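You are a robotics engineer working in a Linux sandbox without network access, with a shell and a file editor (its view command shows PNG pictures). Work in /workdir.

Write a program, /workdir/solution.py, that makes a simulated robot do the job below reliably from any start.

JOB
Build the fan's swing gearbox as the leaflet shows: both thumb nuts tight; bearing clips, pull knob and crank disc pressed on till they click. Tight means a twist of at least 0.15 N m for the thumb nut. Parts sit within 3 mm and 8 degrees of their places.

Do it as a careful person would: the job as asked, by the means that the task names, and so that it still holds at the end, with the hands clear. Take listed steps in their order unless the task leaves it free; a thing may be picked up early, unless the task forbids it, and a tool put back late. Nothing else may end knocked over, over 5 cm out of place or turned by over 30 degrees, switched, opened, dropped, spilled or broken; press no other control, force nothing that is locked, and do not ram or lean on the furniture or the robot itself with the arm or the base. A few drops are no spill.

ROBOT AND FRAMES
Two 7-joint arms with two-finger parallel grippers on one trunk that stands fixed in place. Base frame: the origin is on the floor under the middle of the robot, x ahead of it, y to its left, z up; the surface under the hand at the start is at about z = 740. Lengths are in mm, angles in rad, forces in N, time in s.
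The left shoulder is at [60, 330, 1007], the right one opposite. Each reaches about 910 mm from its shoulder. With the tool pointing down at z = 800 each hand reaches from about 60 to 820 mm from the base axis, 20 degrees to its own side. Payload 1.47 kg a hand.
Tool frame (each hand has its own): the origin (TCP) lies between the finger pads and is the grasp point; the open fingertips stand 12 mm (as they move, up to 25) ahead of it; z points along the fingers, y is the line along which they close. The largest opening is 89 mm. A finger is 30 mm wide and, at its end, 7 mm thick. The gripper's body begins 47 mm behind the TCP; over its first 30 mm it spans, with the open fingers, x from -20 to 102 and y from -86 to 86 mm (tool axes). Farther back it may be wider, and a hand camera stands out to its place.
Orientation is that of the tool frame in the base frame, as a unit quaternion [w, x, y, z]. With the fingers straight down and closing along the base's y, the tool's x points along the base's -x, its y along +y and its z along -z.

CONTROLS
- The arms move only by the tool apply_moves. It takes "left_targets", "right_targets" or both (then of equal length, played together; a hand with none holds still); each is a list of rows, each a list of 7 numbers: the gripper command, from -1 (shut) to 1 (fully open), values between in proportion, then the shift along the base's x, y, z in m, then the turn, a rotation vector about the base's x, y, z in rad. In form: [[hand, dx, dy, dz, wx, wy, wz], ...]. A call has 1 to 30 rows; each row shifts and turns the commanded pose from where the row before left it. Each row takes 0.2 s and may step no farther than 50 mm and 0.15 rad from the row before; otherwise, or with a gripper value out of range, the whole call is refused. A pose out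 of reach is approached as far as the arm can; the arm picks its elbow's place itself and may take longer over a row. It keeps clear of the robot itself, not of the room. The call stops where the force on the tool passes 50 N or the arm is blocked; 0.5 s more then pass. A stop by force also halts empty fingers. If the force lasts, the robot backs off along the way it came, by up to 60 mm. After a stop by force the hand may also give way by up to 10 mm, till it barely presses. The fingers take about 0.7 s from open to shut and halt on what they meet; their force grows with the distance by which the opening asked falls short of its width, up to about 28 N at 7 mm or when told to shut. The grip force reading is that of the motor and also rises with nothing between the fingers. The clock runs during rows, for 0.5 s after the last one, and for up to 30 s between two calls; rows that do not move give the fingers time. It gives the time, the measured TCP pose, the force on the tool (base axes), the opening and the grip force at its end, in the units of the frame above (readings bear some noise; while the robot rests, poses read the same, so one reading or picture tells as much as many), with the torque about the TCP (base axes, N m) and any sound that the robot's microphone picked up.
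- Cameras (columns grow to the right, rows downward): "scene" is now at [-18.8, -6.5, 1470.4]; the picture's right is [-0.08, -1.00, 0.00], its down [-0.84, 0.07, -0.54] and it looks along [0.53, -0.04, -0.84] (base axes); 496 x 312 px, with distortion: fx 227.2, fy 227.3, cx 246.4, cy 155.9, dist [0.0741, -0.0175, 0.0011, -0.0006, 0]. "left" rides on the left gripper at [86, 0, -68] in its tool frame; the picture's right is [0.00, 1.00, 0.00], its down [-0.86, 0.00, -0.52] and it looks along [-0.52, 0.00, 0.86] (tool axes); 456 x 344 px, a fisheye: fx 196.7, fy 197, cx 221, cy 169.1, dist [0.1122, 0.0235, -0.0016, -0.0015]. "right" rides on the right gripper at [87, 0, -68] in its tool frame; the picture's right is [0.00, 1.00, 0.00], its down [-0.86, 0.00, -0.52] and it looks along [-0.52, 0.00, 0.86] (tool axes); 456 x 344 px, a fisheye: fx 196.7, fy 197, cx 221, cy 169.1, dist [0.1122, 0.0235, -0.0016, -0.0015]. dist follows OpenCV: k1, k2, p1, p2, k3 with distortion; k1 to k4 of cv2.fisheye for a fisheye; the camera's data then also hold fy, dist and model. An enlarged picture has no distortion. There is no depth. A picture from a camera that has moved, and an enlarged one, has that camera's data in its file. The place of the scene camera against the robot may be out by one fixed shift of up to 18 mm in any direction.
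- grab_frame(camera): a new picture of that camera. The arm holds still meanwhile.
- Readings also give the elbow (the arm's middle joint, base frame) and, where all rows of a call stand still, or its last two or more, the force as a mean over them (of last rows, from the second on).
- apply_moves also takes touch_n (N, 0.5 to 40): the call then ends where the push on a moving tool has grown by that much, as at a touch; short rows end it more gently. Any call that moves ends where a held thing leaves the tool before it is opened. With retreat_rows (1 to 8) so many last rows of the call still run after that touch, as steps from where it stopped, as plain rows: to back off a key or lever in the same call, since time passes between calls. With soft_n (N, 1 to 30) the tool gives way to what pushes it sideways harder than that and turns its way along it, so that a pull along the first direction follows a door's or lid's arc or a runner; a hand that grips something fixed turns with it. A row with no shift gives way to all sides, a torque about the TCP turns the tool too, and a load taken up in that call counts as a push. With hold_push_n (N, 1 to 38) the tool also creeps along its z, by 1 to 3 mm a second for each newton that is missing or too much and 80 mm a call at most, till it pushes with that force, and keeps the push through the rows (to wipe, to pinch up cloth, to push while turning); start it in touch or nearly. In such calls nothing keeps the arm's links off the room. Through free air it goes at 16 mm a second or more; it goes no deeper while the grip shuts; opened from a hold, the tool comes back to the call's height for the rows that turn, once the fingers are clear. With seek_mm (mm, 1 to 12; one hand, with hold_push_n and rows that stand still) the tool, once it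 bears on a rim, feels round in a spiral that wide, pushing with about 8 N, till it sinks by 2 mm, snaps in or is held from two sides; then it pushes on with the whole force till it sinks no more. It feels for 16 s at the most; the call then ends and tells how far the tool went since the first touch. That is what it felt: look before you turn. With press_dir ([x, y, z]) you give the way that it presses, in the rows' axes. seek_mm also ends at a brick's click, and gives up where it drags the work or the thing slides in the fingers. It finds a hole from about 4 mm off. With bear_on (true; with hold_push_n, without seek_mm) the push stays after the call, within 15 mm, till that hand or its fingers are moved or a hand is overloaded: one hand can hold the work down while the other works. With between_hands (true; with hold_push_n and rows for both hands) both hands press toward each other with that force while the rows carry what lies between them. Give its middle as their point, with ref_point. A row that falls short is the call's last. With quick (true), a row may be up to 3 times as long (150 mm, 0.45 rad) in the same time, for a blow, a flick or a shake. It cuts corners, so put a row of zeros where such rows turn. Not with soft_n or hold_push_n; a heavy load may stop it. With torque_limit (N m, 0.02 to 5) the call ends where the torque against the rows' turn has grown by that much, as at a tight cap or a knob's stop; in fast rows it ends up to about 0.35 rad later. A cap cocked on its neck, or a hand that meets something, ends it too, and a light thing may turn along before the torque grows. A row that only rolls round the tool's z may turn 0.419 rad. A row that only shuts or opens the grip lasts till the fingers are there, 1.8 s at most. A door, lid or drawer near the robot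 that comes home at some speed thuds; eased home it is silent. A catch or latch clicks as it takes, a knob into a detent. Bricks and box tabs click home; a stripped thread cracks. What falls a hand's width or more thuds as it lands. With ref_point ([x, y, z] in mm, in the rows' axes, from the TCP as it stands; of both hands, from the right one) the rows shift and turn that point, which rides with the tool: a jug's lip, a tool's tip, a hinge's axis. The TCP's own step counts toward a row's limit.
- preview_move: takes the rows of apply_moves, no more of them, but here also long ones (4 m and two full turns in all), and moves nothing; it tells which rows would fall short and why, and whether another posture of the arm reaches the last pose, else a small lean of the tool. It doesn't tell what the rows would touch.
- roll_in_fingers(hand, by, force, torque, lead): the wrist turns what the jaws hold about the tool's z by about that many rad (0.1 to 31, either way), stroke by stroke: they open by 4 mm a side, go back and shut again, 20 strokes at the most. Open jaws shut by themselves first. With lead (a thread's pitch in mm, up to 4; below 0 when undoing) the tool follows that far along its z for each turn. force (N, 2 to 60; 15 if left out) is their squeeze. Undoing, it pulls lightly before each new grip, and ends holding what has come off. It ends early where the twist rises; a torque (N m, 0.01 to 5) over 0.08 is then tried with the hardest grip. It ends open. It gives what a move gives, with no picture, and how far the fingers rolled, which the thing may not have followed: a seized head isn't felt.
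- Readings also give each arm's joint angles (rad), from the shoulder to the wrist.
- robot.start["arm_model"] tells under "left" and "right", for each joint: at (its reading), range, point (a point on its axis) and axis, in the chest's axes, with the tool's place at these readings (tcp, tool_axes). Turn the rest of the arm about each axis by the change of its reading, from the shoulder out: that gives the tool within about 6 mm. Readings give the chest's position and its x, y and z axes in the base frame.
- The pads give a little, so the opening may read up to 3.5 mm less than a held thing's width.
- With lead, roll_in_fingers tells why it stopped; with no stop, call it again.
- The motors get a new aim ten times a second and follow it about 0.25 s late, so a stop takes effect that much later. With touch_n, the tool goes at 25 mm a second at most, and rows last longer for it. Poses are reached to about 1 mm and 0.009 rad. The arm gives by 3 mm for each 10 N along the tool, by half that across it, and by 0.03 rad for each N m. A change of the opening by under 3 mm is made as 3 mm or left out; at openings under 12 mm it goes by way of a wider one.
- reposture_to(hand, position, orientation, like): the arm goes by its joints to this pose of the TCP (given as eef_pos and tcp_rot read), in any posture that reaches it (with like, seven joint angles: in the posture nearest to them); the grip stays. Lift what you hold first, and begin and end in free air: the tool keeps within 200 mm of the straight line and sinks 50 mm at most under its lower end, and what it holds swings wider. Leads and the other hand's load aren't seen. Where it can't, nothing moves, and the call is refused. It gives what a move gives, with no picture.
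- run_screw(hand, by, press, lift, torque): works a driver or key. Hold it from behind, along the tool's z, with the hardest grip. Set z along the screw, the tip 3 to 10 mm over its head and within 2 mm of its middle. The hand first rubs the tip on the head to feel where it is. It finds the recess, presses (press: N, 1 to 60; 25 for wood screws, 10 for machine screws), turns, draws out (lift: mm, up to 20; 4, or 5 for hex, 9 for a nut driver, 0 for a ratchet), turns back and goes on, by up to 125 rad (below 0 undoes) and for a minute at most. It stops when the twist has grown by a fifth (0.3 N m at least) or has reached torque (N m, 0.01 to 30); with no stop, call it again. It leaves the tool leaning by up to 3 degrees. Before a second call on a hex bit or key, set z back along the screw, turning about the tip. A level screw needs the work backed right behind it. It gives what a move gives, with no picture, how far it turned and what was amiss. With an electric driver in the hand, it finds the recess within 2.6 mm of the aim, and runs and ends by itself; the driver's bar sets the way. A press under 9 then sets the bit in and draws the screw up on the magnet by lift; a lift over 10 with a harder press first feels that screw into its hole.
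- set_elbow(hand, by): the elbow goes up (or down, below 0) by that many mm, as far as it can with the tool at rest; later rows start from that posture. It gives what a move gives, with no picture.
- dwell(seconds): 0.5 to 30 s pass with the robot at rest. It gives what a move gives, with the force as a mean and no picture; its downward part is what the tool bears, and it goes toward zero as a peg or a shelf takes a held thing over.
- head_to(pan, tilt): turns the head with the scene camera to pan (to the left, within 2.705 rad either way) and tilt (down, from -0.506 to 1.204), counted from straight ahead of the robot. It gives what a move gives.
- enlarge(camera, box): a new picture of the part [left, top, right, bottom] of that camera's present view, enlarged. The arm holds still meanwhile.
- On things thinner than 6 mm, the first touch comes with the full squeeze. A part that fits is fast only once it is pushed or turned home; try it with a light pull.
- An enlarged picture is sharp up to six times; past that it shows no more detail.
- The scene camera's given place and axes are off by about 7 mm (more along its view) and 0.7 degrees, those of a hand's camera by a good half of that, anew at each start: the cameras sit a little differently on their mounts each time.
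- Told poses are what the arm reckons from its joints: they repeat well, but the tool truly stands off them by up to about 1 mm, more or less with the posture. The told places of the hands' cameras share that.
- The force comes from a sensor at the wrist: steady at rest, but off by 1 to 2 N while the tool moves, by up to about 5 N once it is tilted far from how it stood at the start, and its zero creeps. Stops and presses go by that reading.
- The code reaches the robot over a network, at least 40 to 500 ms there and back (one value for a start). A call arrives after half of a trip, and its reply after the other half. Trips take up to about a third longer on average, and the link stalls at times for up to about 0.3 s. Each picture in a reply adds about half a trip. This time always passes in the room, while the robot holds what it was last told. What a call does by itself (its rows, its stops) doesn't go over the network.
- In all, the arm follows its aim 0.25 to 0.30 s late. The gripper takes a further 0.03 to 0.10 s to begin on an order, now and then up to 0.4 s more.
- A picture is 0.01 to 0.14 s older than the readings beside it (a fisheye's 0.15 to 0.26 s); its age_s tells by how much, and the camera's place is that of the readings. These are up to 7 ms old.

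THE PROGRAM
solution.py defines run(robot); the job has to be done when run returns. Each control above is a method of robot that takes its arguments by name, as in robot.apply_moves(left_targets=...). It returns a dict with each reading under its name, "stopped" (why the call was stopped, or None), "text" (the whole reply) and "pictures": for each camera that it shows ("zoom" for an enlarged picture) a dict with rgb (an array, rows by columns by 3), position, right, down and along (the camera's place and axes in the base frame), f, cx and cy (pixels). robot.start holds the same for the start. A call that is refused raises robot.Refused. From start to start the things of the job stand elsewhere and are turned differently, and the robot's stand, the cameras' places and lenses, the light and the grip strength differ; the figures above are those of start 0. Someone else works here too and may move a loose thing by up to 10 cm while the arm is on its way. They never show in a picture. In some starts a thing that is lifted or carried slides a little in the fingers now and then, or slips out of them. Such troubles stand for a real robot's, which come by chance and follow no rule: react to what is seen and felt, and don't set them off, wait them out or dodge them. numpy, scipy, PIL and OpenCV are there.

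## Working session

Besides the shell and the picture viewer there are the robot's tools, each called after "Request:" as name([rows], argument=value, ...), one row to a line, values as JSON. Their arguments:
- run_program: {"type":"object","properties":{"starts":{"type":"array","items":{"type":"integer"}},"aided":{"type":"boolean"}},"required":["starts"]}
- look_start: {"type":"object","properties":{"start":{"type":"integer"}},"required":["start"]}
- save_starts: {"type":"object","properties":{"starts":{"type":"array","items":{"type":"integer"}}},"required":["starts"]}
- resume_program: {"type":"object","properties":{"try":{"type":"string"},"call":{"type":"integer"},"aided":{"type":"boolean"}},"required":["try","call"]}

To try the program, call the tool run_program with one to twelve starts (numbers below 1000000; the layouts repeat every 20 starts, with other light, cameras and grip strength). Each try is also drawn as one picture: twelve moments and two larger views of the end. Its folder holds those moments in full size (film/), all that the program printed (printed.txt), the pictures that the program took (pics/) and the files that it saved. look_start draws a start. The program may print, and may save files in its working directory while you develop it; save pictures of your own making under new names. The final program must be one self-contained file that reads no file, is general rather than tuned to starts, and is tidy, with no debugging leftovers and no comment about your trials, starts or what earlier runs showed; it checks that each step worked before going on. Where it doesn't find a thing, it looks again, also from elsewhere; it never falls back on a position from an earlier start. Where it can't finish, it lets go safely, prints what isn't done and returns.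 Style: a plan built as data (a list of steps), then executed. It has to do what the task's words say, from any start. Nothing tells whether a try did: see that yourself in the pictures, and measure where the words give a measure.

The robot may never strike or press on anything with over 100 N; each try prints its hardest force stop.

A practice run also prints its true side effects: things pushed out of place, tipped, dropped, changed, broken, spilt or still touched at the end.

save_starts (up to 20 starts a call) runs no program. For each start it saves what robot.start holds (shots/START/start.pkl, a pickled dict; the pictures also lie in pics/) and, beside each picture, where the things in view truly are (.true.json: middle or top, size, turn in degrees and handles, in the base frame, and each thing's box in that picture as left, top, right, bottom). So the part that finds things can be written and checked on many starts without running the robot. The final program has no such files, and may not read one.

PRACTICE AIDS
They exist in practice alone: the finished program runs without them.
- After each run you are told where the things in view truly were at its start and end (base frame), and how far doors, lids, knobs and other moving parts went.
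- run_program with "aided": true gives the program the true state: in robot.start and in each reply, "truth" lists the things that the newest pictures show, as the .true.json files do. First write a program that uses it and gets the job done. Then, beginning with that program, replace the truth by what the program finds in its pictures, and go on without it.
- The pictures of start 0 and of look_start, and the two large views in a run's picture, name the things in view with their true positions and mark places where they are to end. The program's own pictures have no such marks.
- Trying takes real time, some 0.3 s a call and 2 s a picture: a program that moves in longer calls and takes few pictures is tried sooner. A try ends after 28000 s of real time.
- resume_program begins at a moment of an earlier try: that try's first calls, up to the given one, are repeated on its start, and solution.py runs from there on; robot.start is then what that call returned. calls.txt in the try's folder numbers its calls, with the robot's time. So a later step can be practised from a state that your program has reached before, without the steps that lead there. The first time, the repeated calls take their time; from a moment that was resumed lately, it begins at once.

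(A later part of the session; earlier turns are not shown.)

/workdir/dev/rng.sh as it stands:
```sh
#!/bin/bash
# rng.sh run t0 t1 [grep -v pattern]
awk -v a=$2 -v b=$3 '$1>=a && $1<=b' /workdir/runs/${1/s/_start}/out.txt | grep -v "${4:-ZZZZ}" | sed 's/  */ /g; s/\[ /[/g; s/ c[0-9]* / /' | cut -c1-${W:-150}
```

```bash
cd /workdir && wc -l src/*.py && dev/rng.sh 040s303 880 1900 | cut -c1-220 | head -150
```

```text
   120 src/a_base.py
    72 src/b_kin.py
   147 src/c_shape.py
   186 src/d_parts.py
   450 src/e_vision.py
   182 src/f_hand.py
   196 src/g_bench.py
   128 src/h_plan.py
   281 src/i_crew.py
   328 src/j_fit.py
    51 src/y_plan.py
    22 src/z_run.py
  2163 total
 883 v111 RUBBED part [-1.1 -0.3 23.5] low 6.5 [0.2 0.2 -0.6]
 885 v111 feel TOUCH part [-1. -0.3 19. ] low 2.0 miss [-0.2 0.2 2. ] F [-0.4 -0.6 0.3]
 894 v113 track measure gearbox at [587.9 -0.6 774.6] lean 0 yaw -90.7 err ? ev [0.72 0.98 2646.29] moved [-0.06 -0.38 0.04]
 894 v113 track measure gearbox at [587.9 -0.6 774.7] lean 0 yaw -90.7 err ? ev [0.74 0.98 2695.7 ] moved [-0.07 -0.4 0.05]
 894 v113 MEASURE short brass axle True miss [0.3 -0.2 -0.4] ang 0.9 ev [0.76 0.77 125.13] err [-0.3 -0.3 -0.2]
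 894 v113 STEP put in the first steel axle real 1754 cpu 195
 894 v113 grasp long steel axle 0.63 left w6 o20 pitch -0 tip [0. 0. 36.5] tool [661.5 215. 809.1] yaw 94 tilt 0 0.7s
 907 v114 track glance long steel axle at [661.7 214.7 775. ] lean 0 yaw -265.7 err [-0.3 -0.3 -0. ] ev [0.79 0.61 57.72] moved [0.2 -0.3 0. ]
 911 v114 feel free tips [-216.6 71.3 58.9] miss [0.1 0.4 0.5] F [-0.9 -0.2 0.4]
 911 v115 track glance long steel axle at [661.8 214.5 775. ] lean 0 yaw -265.7 err [-0.2 -0.5 -0. ] ev [0.82 0.41 91.4 ] moved [0.1 -0.28 0. ]
 913 v115 feel free tips [-216.1 71.2 36.3] miss [-0.1 0. 0.1] F [-1. -0.5 0.1]
 915 v115 opening 5.9 asked 0 N 27.1
 918 v116 load [-0.3 -0. -0.2] pitch -0.0 [0.68 0.36 66.62] err [-0.4 -0.4 0. ]
 918 v116 goal [588.2 24.9 811.2] yaw -91 tilt 0 lean 0 0.0s
 923 v116 STOPPED apply_moves stopped in row 15 (left hand): the held thing left the tool; the commanded pose is now the measured one
 923 v116 PRINT Trying to put in the first steel axle: the long steel axle slipped from the fingers.
 927 v117 track review gearbox at [587.7 -0.8 774.5] lean 0 yaw -90.6 err ? ev [0.64 0.64 2425.2 ] moved [-0.16 -0.13 0. ]
 927 v117 track review yellow double gear at [513.2 -100.4 759.9] lean 0 yaw -0.0 err [-0.8 -0.4 -0.1] ev [0.73 0.92 281.17] moved [-0.76 -1.41 0. ]
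 927 v117 track review white worm wheel at [714.6 28.3 756.5] lean 0 yaw -75.5 err [-0.4 -0.7 0.5] ev [0.68 0.59 315.53] moved [-0.28 -1.04 0. ]
 927 v117 track review pull knob at [518.8 -42.9 758.4] lean 90 yaw 75.8 err [-1.2 -0.9 0.4] ev [0.59 0.74 233.85] moved [0.92 -1.55 0. ]
 927 v117 track review clutch sleeve at [682.4 -36.6 752.5] lean 0 yaw -0.0 err [-0.6 -0.6 0.5] ev [0.79 0.92 144.28] moved [-0.54 -1.2 0. ]
 934 v119 locate long steel axle at [652.7 179.2 759.2] lean 90 yaw -90.1 err [-9.3 -79.8 -15.8] ev [0.45 0.03 258.91] merit 0.9 no 2.5s
 941 v121 grasp long steel axle 0.63 left w6 o20 pitch -0 tip [0. 0. 36.5] tool [661.7 258.9 809.1] yaw 90 tilt 0 0.1s
 952 v122 track glance long steel axle at [661.5 258.4 775. ] lean 0 yaw 90.0 err [-0.5 -0.6 -0. ] ev [0.79 0.59 57.43] moved [-0.13 -0.49 0. ]
 956 v122 feel free tips [-260. 71.1 58.5] miss [0.3 -0. 0.1] F [-0.5 -0.7 0. ]
 956 v123 track glance long steel axle at [661.9 258.9 775. ] lean 0 yaw 90.0 err [-0.1 -0.1 -0. ] ev [0.83 0.35 91.7 ] moved [0.34 0.49 0. ]
 959 v123 feel free tips [-260.9 70.9 36.4] miss [-0.3 0.4 0.2] F [-0.7 -0.2 -0.2]
 960 v123 opening 5.9 asked 0 N 26.5
 966 v124 load [0.1 -0. 0.1] pitch -0.0 [0.69 0.37 67.3 ] err [0.1 -0. 0.4]
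 966 v124 goal [588. 24.1 811.6] yaw -91 tilt 0 lean 0 0.0s
 973 v125 track glance gearbox at [588.2 -0.5 774.6] lean 0 yaw -90.7 err ? ev [0.71 0.97 2123.92] moved [0.48 0.3 0.07]
 977 v126 load [-0.1 -0. -0.1] pitch -0.0 [0.72 -0.44 66.55] err [-0. 0.3 0. ]
 982 v126 feel free part [-25.4 -0.8 41.9] low 14.9 miss [-0.7 -0. 0.2] F [-0.5 -0.6 -0.3]
 982 v127 track glance gearbox at [588. -0.5 774.6] lean 0 yaw -90.6 err [-0. -0.5 0.6] ev [0.71 0.91 1482.04] moved [-0.26 -0.05 0.02]
 982 v128 load [-0.1 0.1 -0. ] pitch 0.0 [0.6 -0.1 67.27] err [-0.2 -1.1 0.1]
 987 v128 feel TOUCH part [-25.3 -0.3 29.1] low 2.1 miss [-0.2 -0.1 2.6] F [-0.3 -0.5 0.6]
 999 v130 track measure gearbox at [587.9 -0.7 774.6] lean 0 yaw -90.7 err ? ev [0.72 0.98 3258.04] moved [-0.01 -0.17 0.01]
 999 v130 track measure gearbox at [587.9 -0.7 776.1] lean 0 yaw -90.7 err ? ev [0.74 0.98 3263.17] moved [-0.03 -0.17 -0. ]
 999 v130 MEASURE long steel axle True miss [0.1 -0.2 -0.4] ang 0.3 ev [0.8 -0.01 167.53] err [0.1 -0.3 -0.3]
 999 v130 STEP put in the second steel axle real 1921 cpu 203
1013 v133 track review gearbox at [587.9 -1. 775.9] lean 0 yaw -90.7 err ? ev [0.7 0.98 2199.36] moved [-0.06 -0.29 0. ]
1013 v133 track review large red gear at [452. -144.7 757.5] lean 0 yaw -101.6 err [-0. 0.3 0.5] ev [0.73 0.94 234.45] moved [0. -0.34 0. ]
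1013 v133 track review yellow double gear at [513.6 -100.5 759.9] lean 0 yaw -0.0 err [-0.4 -0.5 -0.1] ev [0.7 0.92 277.22] moved [-0.4 -1.51 0. ]
1013 v133 track review white worm wheel at [715. 28.2 756.5] lean 0 yaw -75.5 err [-0. -0.8 0.5] ev [0.68 0.69 290.04] moved [0.07 -1.18 0. ]
1013 v133 track review pull knob at [519.1 -43. 758.4] lean 90 yaw 75.2 err [-0.9 -1. 0.4] ev [0.64 0.8 238.01] moved [1.32 -1.65 0. ]
1013 v133 track review clutch sleeve at [682.7 -36.8 752.5] lean 0 yaw -0.0 err [-0.3 -0.8 0.5] ev [0.77 0.92 134.56] moved [-0.19 -1.42 0. ]
1020 v135 locate long steel axle at [652.7 180.8 757.4] lean 58 yaw -87.6 err [25.7 79.8 -17.6] ev [0.57 0. 197.35] merit 2.0 no 2.0s
1027 v137 locate long steel axle at [675.4 206.2 788.6] lean 49 yaw -93.1 err [48.4 105.2 13.6] ev [0.51 -0. 231.19] merit 1.4 no 1.4s
1034 v139 locate long steel axle at [675.4 254. 785.7] lean 50 yaw -93.0 err [48.4 153. 10.7] ev [0.5 -0. 240.65] merit 1.2 no 2.2s
1120 v156 locate gear cover at [609.5 -304.1 761.4] lean 0 yaw 82.2 err [0.5 0.9 0.4] ev [0.89 0.96 1344.83] merit 35.7 OK 6.7s
1130 v158 locate large red gear at [451.9 -144.5 757.2] lean 0 yaw -244.0 err [-0.1 0.5 0.2] ev [0.74 0.66 462.38] merit 13.2 OK 2.3s
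1142 v160 locate yellow double gear at [513.9 -99.1 759.9] lean 0 yaw -0.0 err [-0.1 0.9 -0.1] ev [0.65 0.75 583.79] merit 15.2 OK 2.9s
1151 v162 locate white worm wheel at [522.3 -38.6 763.6] lean 90 yaw -194.1 err [-192.7 -67.6 7.6] ev [0.41 0.43 368.03] merit 4.1 no 5.3s
1151 v162 locate pull knob at [519.4 -41.6 758.4] lean 90 yaw 75.3 err [-0.6 0.4 0.4] ev [0.79 0.76 359.7 ] merit 13.8 OK 2.3s
1151 v162 locate gear spacer at [521.3 -34.6 757.1] lean 78 yaw 75.5 err [-92.7 -409.6 1.1] ev [0.51 0.21 195.49] merit 2.5 no 0.7s
1177 v164 locate white worm wheel at [714.5 29.9 756.5] lean 0 yaw -84.0 err [-0.5 0.9 0.5] ev [0.64 0.56 601.16] merit 12.8 OK 6.4s
1177 v164 locate crank disc at [712.8 33.8 757.3] lean 42 yaw -267.6 err [309.8 136.8 0.3] ev [0.33 0.38 518.65] merit 2.3 no 12.3s
1177 v164 locate gear spacer at [715.1 32.4 761. ] lean 90 yaw 18.0 err [101.1 -342.6 5. ] ev [0.34 0.31 213.67] merit 1.1 no 1.1s
1202 v166 locate crank disc at [403. -102.9 756.9] lean 0 yaw 3.4 err [0. 0.1 -0.1] ev [0.75 0.9 465.22] merit 17.2 OK 14.8s
1230 v168 locate thumb nut at [515.6 -372.4 754.4] lean 0 yaw 0.0 err [0.6 0.6 0.4] ev [0.69 0.85 313.29] merit 12.7 OK 2.2s
1238 v170 locate thumb nut at [390.5 -325.9 754.4] lean 0 yaw -107.9 err [0.5 0.1 0.4] ev [0.7 0.87 315.6 ] merit 13.1 OK 4.9s
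1248 v172 locate clutch sleeve at [682.8 -35.1 752.5] lean 0 yaw -8.7 err [-0.2 0.9 0.5] ev [0.68 0.96 270.92] merit 12.5 OK 1.1s
1269 v174 locate long steel axle at [676.7 180.8 762.6] lean 90 yaw -90.1 err [49.7 79.8 -12.4] ev [0.54 -0. 269.42] merit 2.0 no 1.3s
1269 v174 locate gear spacer at [656.3 162.5 760.7] lean 60 yaw -89.4 err [42.3 -212.5 4.7] ev [0.44 -0. 193.09] merit 0.4 no 0.5s
1277 v176 locate long steel axle at [676.7 201.5 763.3] lean 90 yaw -90.1 err [49.7 100.5 -11.7] ev [0.52 -0. 261.25] merit 1.7 no 1.4s
1284 v178 locate long steel axle at [677.2 253.2 760.4] lean 86 yaw -90.6 err [50.2 152.2 -14.6] ev [0.48 -0.01 263.92] merit 1.0 no 1.4s
1298 v180 locate long steel axle at [379.6 -140.2 762.9] lean 89 yaw -269.9 err [-208.4 -165.2 -14.1] ev [0.36 0.19 266.11] merit 0.8 no 1.9s
1305 v182 locate long steel axle at [374.1 -61.5 748.5] lean 90 yaw 89.8 err [-213.9 -86.5 -28.5] ev [0.39 0.09 265.56] merit 0.5 no 2.5s
1315 v184 locate gear spacer at [613.7 374.7 756.4] lean 0 yaw -227.0 err [-0.3 -0.3 0.4] ev [0.73 0.75 248.75] merit 11.2 OK 2.2s
1315 v184 SURVEY missing ['long steel axle'] board [552.66 1.63 748. ] 0.08 leaflet [789.05 116.24 740. ] 6.92 425s
1326 v186 locate long steel axle at [593.4 44. 775. ] lean 0 yaw -17.2 err [5.4 19. -2. ] ev [0.4 0. 62.73] merit 0.0 no 3.7s
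1336 v188 locate long steel axle at [563.6 -8.3 756.4] lean 90 yaw 89.5 err [-24.4 -33.3 -20.6] ev [0.58 0. 150.54] merit 1.9 no 7.3s
1345 v190 locate long steel axle at [573.7 -0.6 774.5] lean 90 yaw 89.1 err [-14.3 -25.6 -2.5] ev [0.47 0. 213.72] merit 0.9 no 2.1s
1354 v192 locate long steel axle at [573.3 -36.5 774.6] lean 90 yaw -90.7 err [-14.7 -61.5 -2.4] ev [0.54 0. 184.22] merit 1.6 no 4.0s
1447 v209 locate gear cover at [609.5 -304.4 761.4] lean 0 yaw 82.2 err [0.5 0.6 0.4] ev [0.9 0.96 1346.3 ] merit 36.0 OK 3.8s
1461 v211 locate large red gear at [451.9 -144.3 757.1] lean 0 yaw -105.5 err [-0.1 0.7 0.1] ev [0.72 0.66 475.93] merit 13.1 OK 2.7s
1470 v213 locate yellow double gear at [513.9 -99.1 759.9] lean 0 yaw -0.0 err [-0.1 0.9 -0.1] ev [0.64 0.73 582.73] merit 14.7 OK 3.3s
1487 v215 locate white worm wheel at [714.5 29.8 756.5] lean 0 yaw -84.4 err [-0.5 0.8 0.5] ev [0.65 0.59 598.64] merit 13.2 OK 3.2s
1500 v217 locate crank disc at [403. -102.7 756.9] lean 0 yaw 3.4 err [0. 0.3 -0.1] ev [0.81 0.9 470.12] merit 18.6 OK 15.9s
1522 v219 locate pull knob at [519.6 -41.7 758.4] lean 90 yaw 75.3 err [-0.4 0.3 0.4] ev [0.8 0.73 437.26] merit 15.1 OK 2.4s
1532 v221 locate thumb nut at [390.6 -326. 754.4] lean 0 yaw -133.9 err [0.6 -0. 0.4] ev [0.68 0.84 315.1 ] merit 12.3 OK 3.1s
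1541 v223 locate thumb nut at [515.8 -372.7 754.4] lean 0 yaw -239.6 err [0.8 0.3 0.4] ev [0.7 0.84 313.16] merit 12.8 OK 3.0s
1554 v225 locate clutch sleeve at [683.1 -35.3 752.5] lean 0 yaw -229.6 err [0.1 0.7 0.5] ev [0.7 0.96 268.56] merit 12.9 OK 1.3s
1572 v227 locate long steel axle at [676.9 180.8 762.4] lean 90 yaw -90.1 err [49.9 79.8 -12.6] ev [0.54 -0. 270.84] merit 2.0 no 1.5s
1572 v227 locate gear spacer at [656.5 162.2 760.5] lean 60 yaw -89.5 err [42.5 -212.8 4.5] ev [0.43 0.02 193.27] merit 0.5 no 0.5s
1580 v229 locate long steel axle at [676.5 200.4 764.9] lean 90 yaw -90.1 err [49.5 99.4 -10.1] ev [0.52 -0. 261.78] merit 1.6 no 1.5s
1596 v233 locate gear spacer at [613.9 374.4 756.4] lean 0 yaw -0.0 err [-0.1 -0.6 0.4] ev [0.78 0.83 248.65] merit 12.5 OK 1.6s
1596 v233 SURVEY missing ['long steel axle'] board [552.18 -0.91 748. ] 0.03 leaflet [788.66 113.5 740. ] 6.87 285s
1688 v250 locate gear cover at [609.6 -304.5 761.4] lean 0 yaw 82.1 err [0.6 0.5 0.4] ev [0.91 0.96 1577.63] merit 39.2 OK 3.7s
1699 v252 locate large red gear at [452. -144.8 757.8] lean 0 yaw 84.4 err [0. 0.2 0.8] ev [0.79 0.69 477.72] merit 14.8 OK 2.0s
1708 v254 locate yellow double gear at [514.1 -99.2 759.9] lean 0 yaw -0.0 err [0.1 0.8 -0.1] ev [0.65 0.69 585.47] merit 14.4 OK 3.5s
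1735 v256 locate white worm wheel at [715.1 29.1 756.5] lean 0 yaw -75.5 err [0.1 0.1 0.5] ev [0.63 0.54 596.17] merit 12.1 OK 4.1s
1735 v256 locate crank disc at [714.1 28.3 752.2] lean 139 yaw 63.2 err [311.1 131.3 -4.8] ev [0.34 0.38 451.81] merit 2.2 no 15.2s
1735 v256 locate gear spacer at [715.3 32.5 762.3] lean 90 yaw 16.7 err [101.3 -342.5 6.3] ev [0.37 0.28 214.03] merit 1.4 no 1.3s
1765 v258 locate crank disc at [403.3 -102.9 756.9] lean 0 yaw 3.8 err [0.3 0.1 -0.1] ev [0.76 0.84 478.08] merit 17.0 OK 9.9s
1783 v260 locate pull knob at [519.9 -41.9 758.4] lean 90 yaw 75.2 err [-0.1 0.1 0.4] ev [0.72 0.71 435.97] merit 13.4 OK 2.1s
1793 v262 locate thumb nut at [515.7 -372.9 754.4] lean 0 yaw -98.5 err [0.7 0.1 0.4] ev [0.68 0.83 312.96] merit 12.3 OK 3.1s
1803 v264 locate thumb nut at [390.4 -326.1 754.4] lean 0 yaw -111.5 err [0.4 -0.1 0.4] ev [0.68 0.84 314.96] merit 12.5 OK 2.9s
1813 v266 locate clutch sleeve at [683. -35.4 752.5] lean 0 yaw 82.2 err [0. 0.6 0.5] ev [0.67 0.96 270.76] merit 12.4 OK 1.2s
1832 v268 locate long steel axle at [677.1 180.7 760.9] lean 90 yaw -90.1 err [50.1 79.7 -14.1] ev [0.52 -0. 269.4 ] merit 1.7 no 1.6s
1832 v268 locate gear spacer at [656.5 161.1 758. ] lean 60 yaw -89.4 err [42.5 -213.9 2. ] ev [0.44 0.01 180.4 ] merit 0.5 no 0.5s
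1840 v270 locate gear spacer at [614. 374.4 756.4] lean 0 yaw -177.0 err [0. -0.6 0.4] ev [0.79 0.8 248.72] merit 12.5 OK 1.9s
1840 v270 SURVEY missing [] board [552.28 1.49 748. ] 0.07 leaflet [788.68 116.07 740. ] 6.91 274s
1840 v270 grasp long steel axle 6.21 left w6 o20 pitch 60 tip [-0.6 0. 47.6] tool [677.1 147.8 781.6] yaw 90 tilt -30 1.4s
1855 v271 track glance long steel axle at [679.3 178.5 760.9] lean 90 yaw 89.8 err [52.3 77.5 -14.1] ev [0.38 0. 143.18] moved [2.13 -2.23 0. ]
1855 v271 PRINT Trying to put in the second steel axle: the long steel axle is not where it was.
1866 v274 locate long steel axle at [675.5 180. 781.1] lean 31 yaw -263.8 err [48.5 79. 6.1] ev [0.51 -0. 233.05] merit 1.4 no 2.0s
1874 v276 locate long steel axle at [675.8 226. 774.6] lean 19 yaw -80.1 err [48.8 125. -0.4] ev [0.46 -0. 213.07] merit 0.7 no 1.5s
1881 v278 locate long steel axle at [671. 247.8 757.4] lean 62 yaw -268.1 err [44. 146.8 -17.6] ev [0.56 0.01 194.46] merit 2.0 no 1.5s
1888 v280 locate long steel axle at [654.6 177.2 770.9] lean 61 yaw 84.8 err [27.6 76.2 -4.1] ev [0.44 -0. 264.9 ] merit 0.6 no 1.9s
1900 v283 locate long steel axle at [675.8 182.4 779.2] lean 27 yaw -263.1 err [48.8 81.4 4.2] ev [0.45 -0.01 229.15] merit 0.7 no 1.6s
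```

```bash
cd /workdir && cat src/i_crew.py
```

```text
# ---------------------------------------------------------------- getting about and finding things

class Scout:
    """Moves the hands over the table, one at a time, and keeps the bench's record up to date."""

    def __init__(self, robot):
        self.robot = robot
        self.sounds = []
        self.hands = [Hand(robot, side, self.sounds) for side in ("left", "right")]
        self.hand = self.hands[0]
        self.bench = None
        self.surveys = 0
        self.last_place = None

    @contextmanager
    def trying(self, words):
        """Reports a setback, and lets the work go on."""
        try:
            yield
        except (Setback, self.robot.Refused) as setback:
            print(f"Trying to {words}: {setback}.")

    def get_ready(self):
        """Parks the arms, finds the board and the case, and calibrates the hands' cameras on the case."""
        for hand in self.hands:
            above = upright(hand.aim, max(hand.aim[2, 3], hand.parking[2, 3]))
            hand.move(line(hand.aim, above, 40) + line(above, hand.parking, 45, hand.sweep_to(hand.parking)))
            hand.easy_joints = hand.joints
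        self.bench = overview(self.robot)
        for hand in self.hands:
            self.calibrate(hand)
        self.survey()

    def use(self, hand):
        """Makes a hand the working one, and parks the other."""
        if hand is not self.hand:
            self.travel(self.hand.parking)
            self.hand = hand

    def balls(self):
        """The working hand with its load."""
        balls = hand_balls(round(self.hand.opening))
        if self.hand.load:
            points = self.hand.load.points[::3]
            balls = np.r_[balls, np.c_[points, np.zeros(len(points))]]
        return balls

    def cruising_height(self, tool):
        """The height of the TCP at which the hand and its load pass over everything, tilted or not."""
        balls = self.balls()
        tilts = line(upright(tool, tool[2, 3]), tool, 50) + [upright(tool, 0)]
        return self.bench.tallest() + 12 - min((balls[:, :3] @ pose[2, :3] - balls[:, 3]).min() for pose in tilts)

    def raised(self, tool, extra=0.0):
        return shift(Z * max(self.cruising_height(tool) + extra - tool[2, 3], 0)) @ tool

    def way_to(self, goal):
        """Up, across with the tool pointing down, and down to a goal; the tool tilts only on the spot."""
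        hand = self.hand
        if gap_between(hand.aim, goal) < 12:
            return line(hand.aim, goal, 6)
        stride = 25 if hand.load else 45
        for extra in (0, 40, 90, 150, 230):
            start, end = self.raised(hand.aim, extra), self.raised(goal, extra)
            first, last = levelled(start, hand.shoulder), levelled(end, hand.shoulder)
            legs = [line(start, first, stride), line(first, last, stride, hand.sweep_to(last)), line(last, end, stride)]
            if gap_between(start, end) < 1:
                return line(hand.aim, goal, 20)
            if self.bench.clearance(self.balls(), np.array(sum(legs, []))).min() > 0:
                legs = [line(hand.aim, start, 20), *legs, line(end, goal, 20)]
                return [pose for leg in legs for pose in leg + leg[-1:] * (len(leg) > 1)]
        raise Setback("there is no free way for the hand")

    def travel(self, goal):
        if not self.hand.move(self.way_to(goal)):
            self.hand.untangle()
            if not self.hand.move(self.way_to(goal)):
                self.hand.fall_short(goal)

    def rise(self):
        self.travel(self.raised(self.hand.aim))

    def stations(self, place, heights, aheads):
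        """A hand, and tool poses from which its camera, at one of the heights, has a place the given ways ahead."""
        found, rank = [], 0
        for aside, height, ways in itertools.product((0, 0.7, -0.7), heights, aheads):
            for hand in [self.hand] if self.hand.load else self.hands:
                seen = hand.mount[:3, 3] + [[-way, aside * height, height] for way in ways]
                balls = self.balls() if hand is self.hand else hand_balls(round(hand.opening))
                for spin in () if hand.load_hides(seen) else SPINS:
                    poses = [with_point_at(spin @ attitude(0), point, place) for point in seen]
                    cost = max(map(hand.strain, poses))
                    if cost < 4 and self.bench.clearance(balls, np.array(poses), limit=15).min() > 10:
                        cost += 0.3 * rank + 0.3 * abs(hand.sweep_to(poses[0])) + (hand is not self.hand)
                        found.append((cost, hand, poses))
            if found and min(cost for cost, _, _ in found) < 1.2 + 0.3 * rank:
                break
            rank += bool(found)
        if not found:
            raise Setback("a place is out of the cameras' reach")
        return min(found, key=lambda choice: choice[0])[1:]

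    def views_of(self, place, size, heights, aheads, screens=()):
        hand, poses = self.stations(place, heights, aheads)
        self.use(hand)
        views = []
        for pose in poses:
            self.travel(pose)
            views.append(self.look(place, size, screens))
        return views

    def look(self, place, size, screens=()):
        hand = self.hand
        return hand.look(place, size, [*screens] + ([hand.load.moved(hand.pose)] if hand.load else []))

    def wide_view(self, place, size):
        return self.views_of(np.r_[place[:2], BOARD_Z], size, (330, 280), ([100], [60], [170], [240]))[0]

    def calibrate(self, hand):
        """Works out how a hand's camera really sits, from views of the case all round."""
        bench = self.bench
        self.use(hand)
        for height in (135, 165, 150):
            views, cases = [], []
            for yaw, tilt in ((90, 0), (90, -25), (45, 0), (150, 0), (-150, 0), (-90, 0)):
                pose = shift(bench.gearbox.pose[:3, 3] + Z * height) @ attitude(hand.sense * yaw * DEG, tilt * DEG)
                if posture(hand.side, pose)[0] > 3 or bench.clearance(self.balls(), pose, limit=25)[0] < 20:
                    continue
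                self.travel(pose)
                view = hand.look(carry(bench.gearbox.pose, Z * 15), 200 if views else 240)
                hand.camera.balance(view)
                yaws, radius = ([0], 25) if views else ([0, 3, -3, 177, 180, 183], 40)
                case = loose_fit(bench.gearbox, view, np.array(yaws) * DEG, radius, 1.0)
                if evidence(case, [view])[0] > 0.55:
                    if not views:
                        self.follow_case(case.pose)
                    views.append(view)
                    cases.append(case)
            if len(views) >= 4:
                correction, case, misfit = hand_eye(views, cases)
                if misfit < 0.45:
                    hand.camera.correction = correction
                    self.follow_case(case)
                    return
        raise CannotFinish(f"the {hand.side} camera does not show the gear case clearly")

    def follow_case(self, pose):
        """Takes a better sight of the case as one of the board and the leaflet, too."""
        bench = self.bench
        slide = shift((pose[:3, 3] - bench.gearbox.pose[:3, 3]) * [1, 1, 0])
        bench.board, bench.leaflet = bench.board.moved(slide), bench.leaflet.moved(slide)
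        bench.gearbox.pose = on_board(pose)

    def survey(self, strictness=1.0):
        """Looks over the whole board, each time from other places, and makes a new list of the loose parts."""
        bench = self.bench
        aside = np.array([np.cos(2.4 * self.surveys), np.sin(2.4 * self.surveys), 0]) * 45 * (self.surveys > 0)
        size = 300 if self.surveys else 240
        self.surveys += 1
        views = []
        for row, y in enumerate(np.linspace(-360, 360, 5)):
            for x in (-150, 0, 150)[::(-1) ** row]:
                with self.trying("look over the board"):
                    views.append(self.wide_view(carry(bench.board.pose, [x, y, 0]) + aside, size))
        board = refine(refine(bench.board, views, [5, 5, 0, 0, 0, 0.02], 14), views, [2, 2, 0, 0, 0, 0.01], 3)
        bench.leaflet = bench.leaflet.moved(board.pose @ inverse(bench.board.pose))
        bench.board = board
        bench.loose = []
        self.identify(views, strictness)

    def missing(self):
        """The kinds of which a part is neither fitted, nor held, nor known to lie somewhere."""
        known = [thing.kind for thing in [*self.bench.fitted.values(), *self.bench.loose, self.hand.load] if thing]
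        return [kind for kind in KINDS if known.count(kind) < kind.number]

    def identify(self, views, strictness=1.0):
        """Takes a close look at whatever in the views may be a missing part."""
        for kind in self.missing():
            for place in sightings(self.bench, kind, views)[:7]:
                if kind in self.missing() and all(thing.distance(place[None], 3)[0] > 2 for thing in self.bench.loose):
                    self.inspect(place, kind, strictness=strictness)

    def inspect(self, place, expected, radius=14, strictness=1.0):
        """Looks closely at a place, and records the missing part that lies there, if any."""
        bench, big = self.bench, expected is COVER
        views = []
        with self.trying(f"look for the {expected.name}"):
            views = self.views_of(place, 250 if big else 62 + 2 * radius, (240, 200) if big else (170,),
                                  ([20, 90], [5, 55], [70, 140], [120, 190])[:3 + big], bench.near(place, 45))
        if not views:
            return
        for view in views:
            view.disregard(bench.gearbox)
        highest = bench.tallest() if bench.gearbox.distance(place[None], 9)[0] < 8 else BOARD_Z + 6
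        middle = views[0].project(place + grid((14, 14, 0), 1.0))[None]
        found = []
        for kind in sorted(self.missing(), key=lambda kind: kind is not expected):
            may_be = (kind is COVER) == big and sample(views[0].map(likeness, kind.colour), middle).mean() > 0.05
            if kind is expected or may_be:
                score, thing = locate(kind, views, place, 80 if big else radius, highest, bench.has_room,
                                      bench.slopes(place))
                if thing and borne_out(thing, views, strictness) and not explained(thing, views, bench.loose):
                    found.append((score, thing))
                    if kind is expected and borne_out(thing, views, 1.3):
                        break
        if found:
            bench.loose.append(highest_scoring(found)[1])

    def review(self, place):
        """Brings the record of all that lies round a place up to date."""
        bench = self.bench
        view = self.wide_view(place, 300)
        if view.shows(bench.gearbox.middle, 60):
            self.find_gearbox(view)
        for thing in [thing for thing in bench.loose if view.shows(thing.points).all()]:
            if not borne_out(track(thing, [view], 2), [view], 0.7):
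                bench.loose.remove(thing)
        self.identify([view])

    def find_gearbox(self, view):
        """Finds the gearbox again in a view or, failing that, in further views of its surroundings."""
        gearbox = self.bench.gearbox
        seen = track(gearbox, [view], 8)
        for aside in (0 * X, 90 * Y, -90 * Y, 80 * X, -80 * X):
            if not borne_out(seen, [view]):
                view = self.wide_view(gearbox.middle + aside, 380)
                seen = level_fit(gearbox.moved(shift(aside)), view, np.arange(-60, 61, 4) * DEG, 120, 2.0)
        if borne_out(seen, [view]):
            gearbox.pose = seen.pose

    def searches(self, kind):
        """Looks for a part ever more widely, and pauses after each look."""
        yield
        if self.last_place is not None:
            yield self.inspect(self.last_place, kind, 22)
            yield self.review(self.last_place)
        yield self.survey()
        for x in (-54, -18, 18, 54):
            yield self.inspect(carry(self.bench.gearbox.pose, [x, 0, 20]), kind, 26, 0.9)
        for strictness in (0.9, 0.8):
            yield self.survey(strictness)

    def find(self, kind):
        """The nearest loose part of a kind."""
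        for _ in self.searches(kind):
            known = [thing for thing in self.bench.loose if thing.kind is kind]
            if known:
                return min(known, key=lambda thing: norm(thing.middle - self.hand.pose[:3, 3]))
        raise CannotFinish(f"the {kind.name} is nowhere in sight")

    def spot(self, thing, place, tool):
        """Finds a thing again, looking down on a place of it with the hand turned about as in a tool pose."""
        hand = self.hand
        self.last_place = place
        level = self.raised(upright(tool, place[2] + 50))
        choices = []
        for yaw, (x, y) in itertools.product((0, 0.7, -0.7, 1.5, -1.5), ((70, 0), (30, 0), (20, 115), (20, -115))):
            pose = with_point_at(turn(Z * yaw) @ level, [x, y, level[2, 3] - place[2]], place)
            if not hand.load_hides(carry(inverse(pose), [place])) and self.bench.clearance(self.balls(), pose)[0] > 3:
                choices.append((max(hand.strain(pose), 1.5) + 0.3 * len(choices), pose))
        pose = min(choices + [(12, None)], key=lambda choice: choice[0])[1]
        if pose is None:
            raise Setback(f"there is no good view of the {thing.kind.name}")
        self.travel(pose)
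        self.bench.gearbox.pose[2, 3] = BOARD_Z
        self.glance(thing, 7, (2, 2, 0, 0, 0, 0.1))

    def glance(self, thing, radius=3, spread=(0.5, 0.5, 0, 0, 0, 0.02), strictness=0.75):
        """Finds a thing again from where the hand is; the new fit is taken if it is borne out so strictly."""
        bench = self.bench
        view = self.look(thing.middle, 1.9 * thing.kind.shape.reach + 30, bench.near(thing.middle, 45, thing))
        if Outline(view, thing).lengths.sum() < 2.5 * thing.kind.shape.reach and radius < 5:
            return
        seen = track(thing, [view], radius, spread + np.r_[Z, 0 * Z] * 0.05 * (thing is bench.gearbox))
        if not borne_out(seen, [view], 0.75):
            bench.forget(thing)
            raise Setback(f"the {thing.kind.name} is not where it was")
        if borne_out(seen, [view], strictness):
            thing.pose = seen.pose
```

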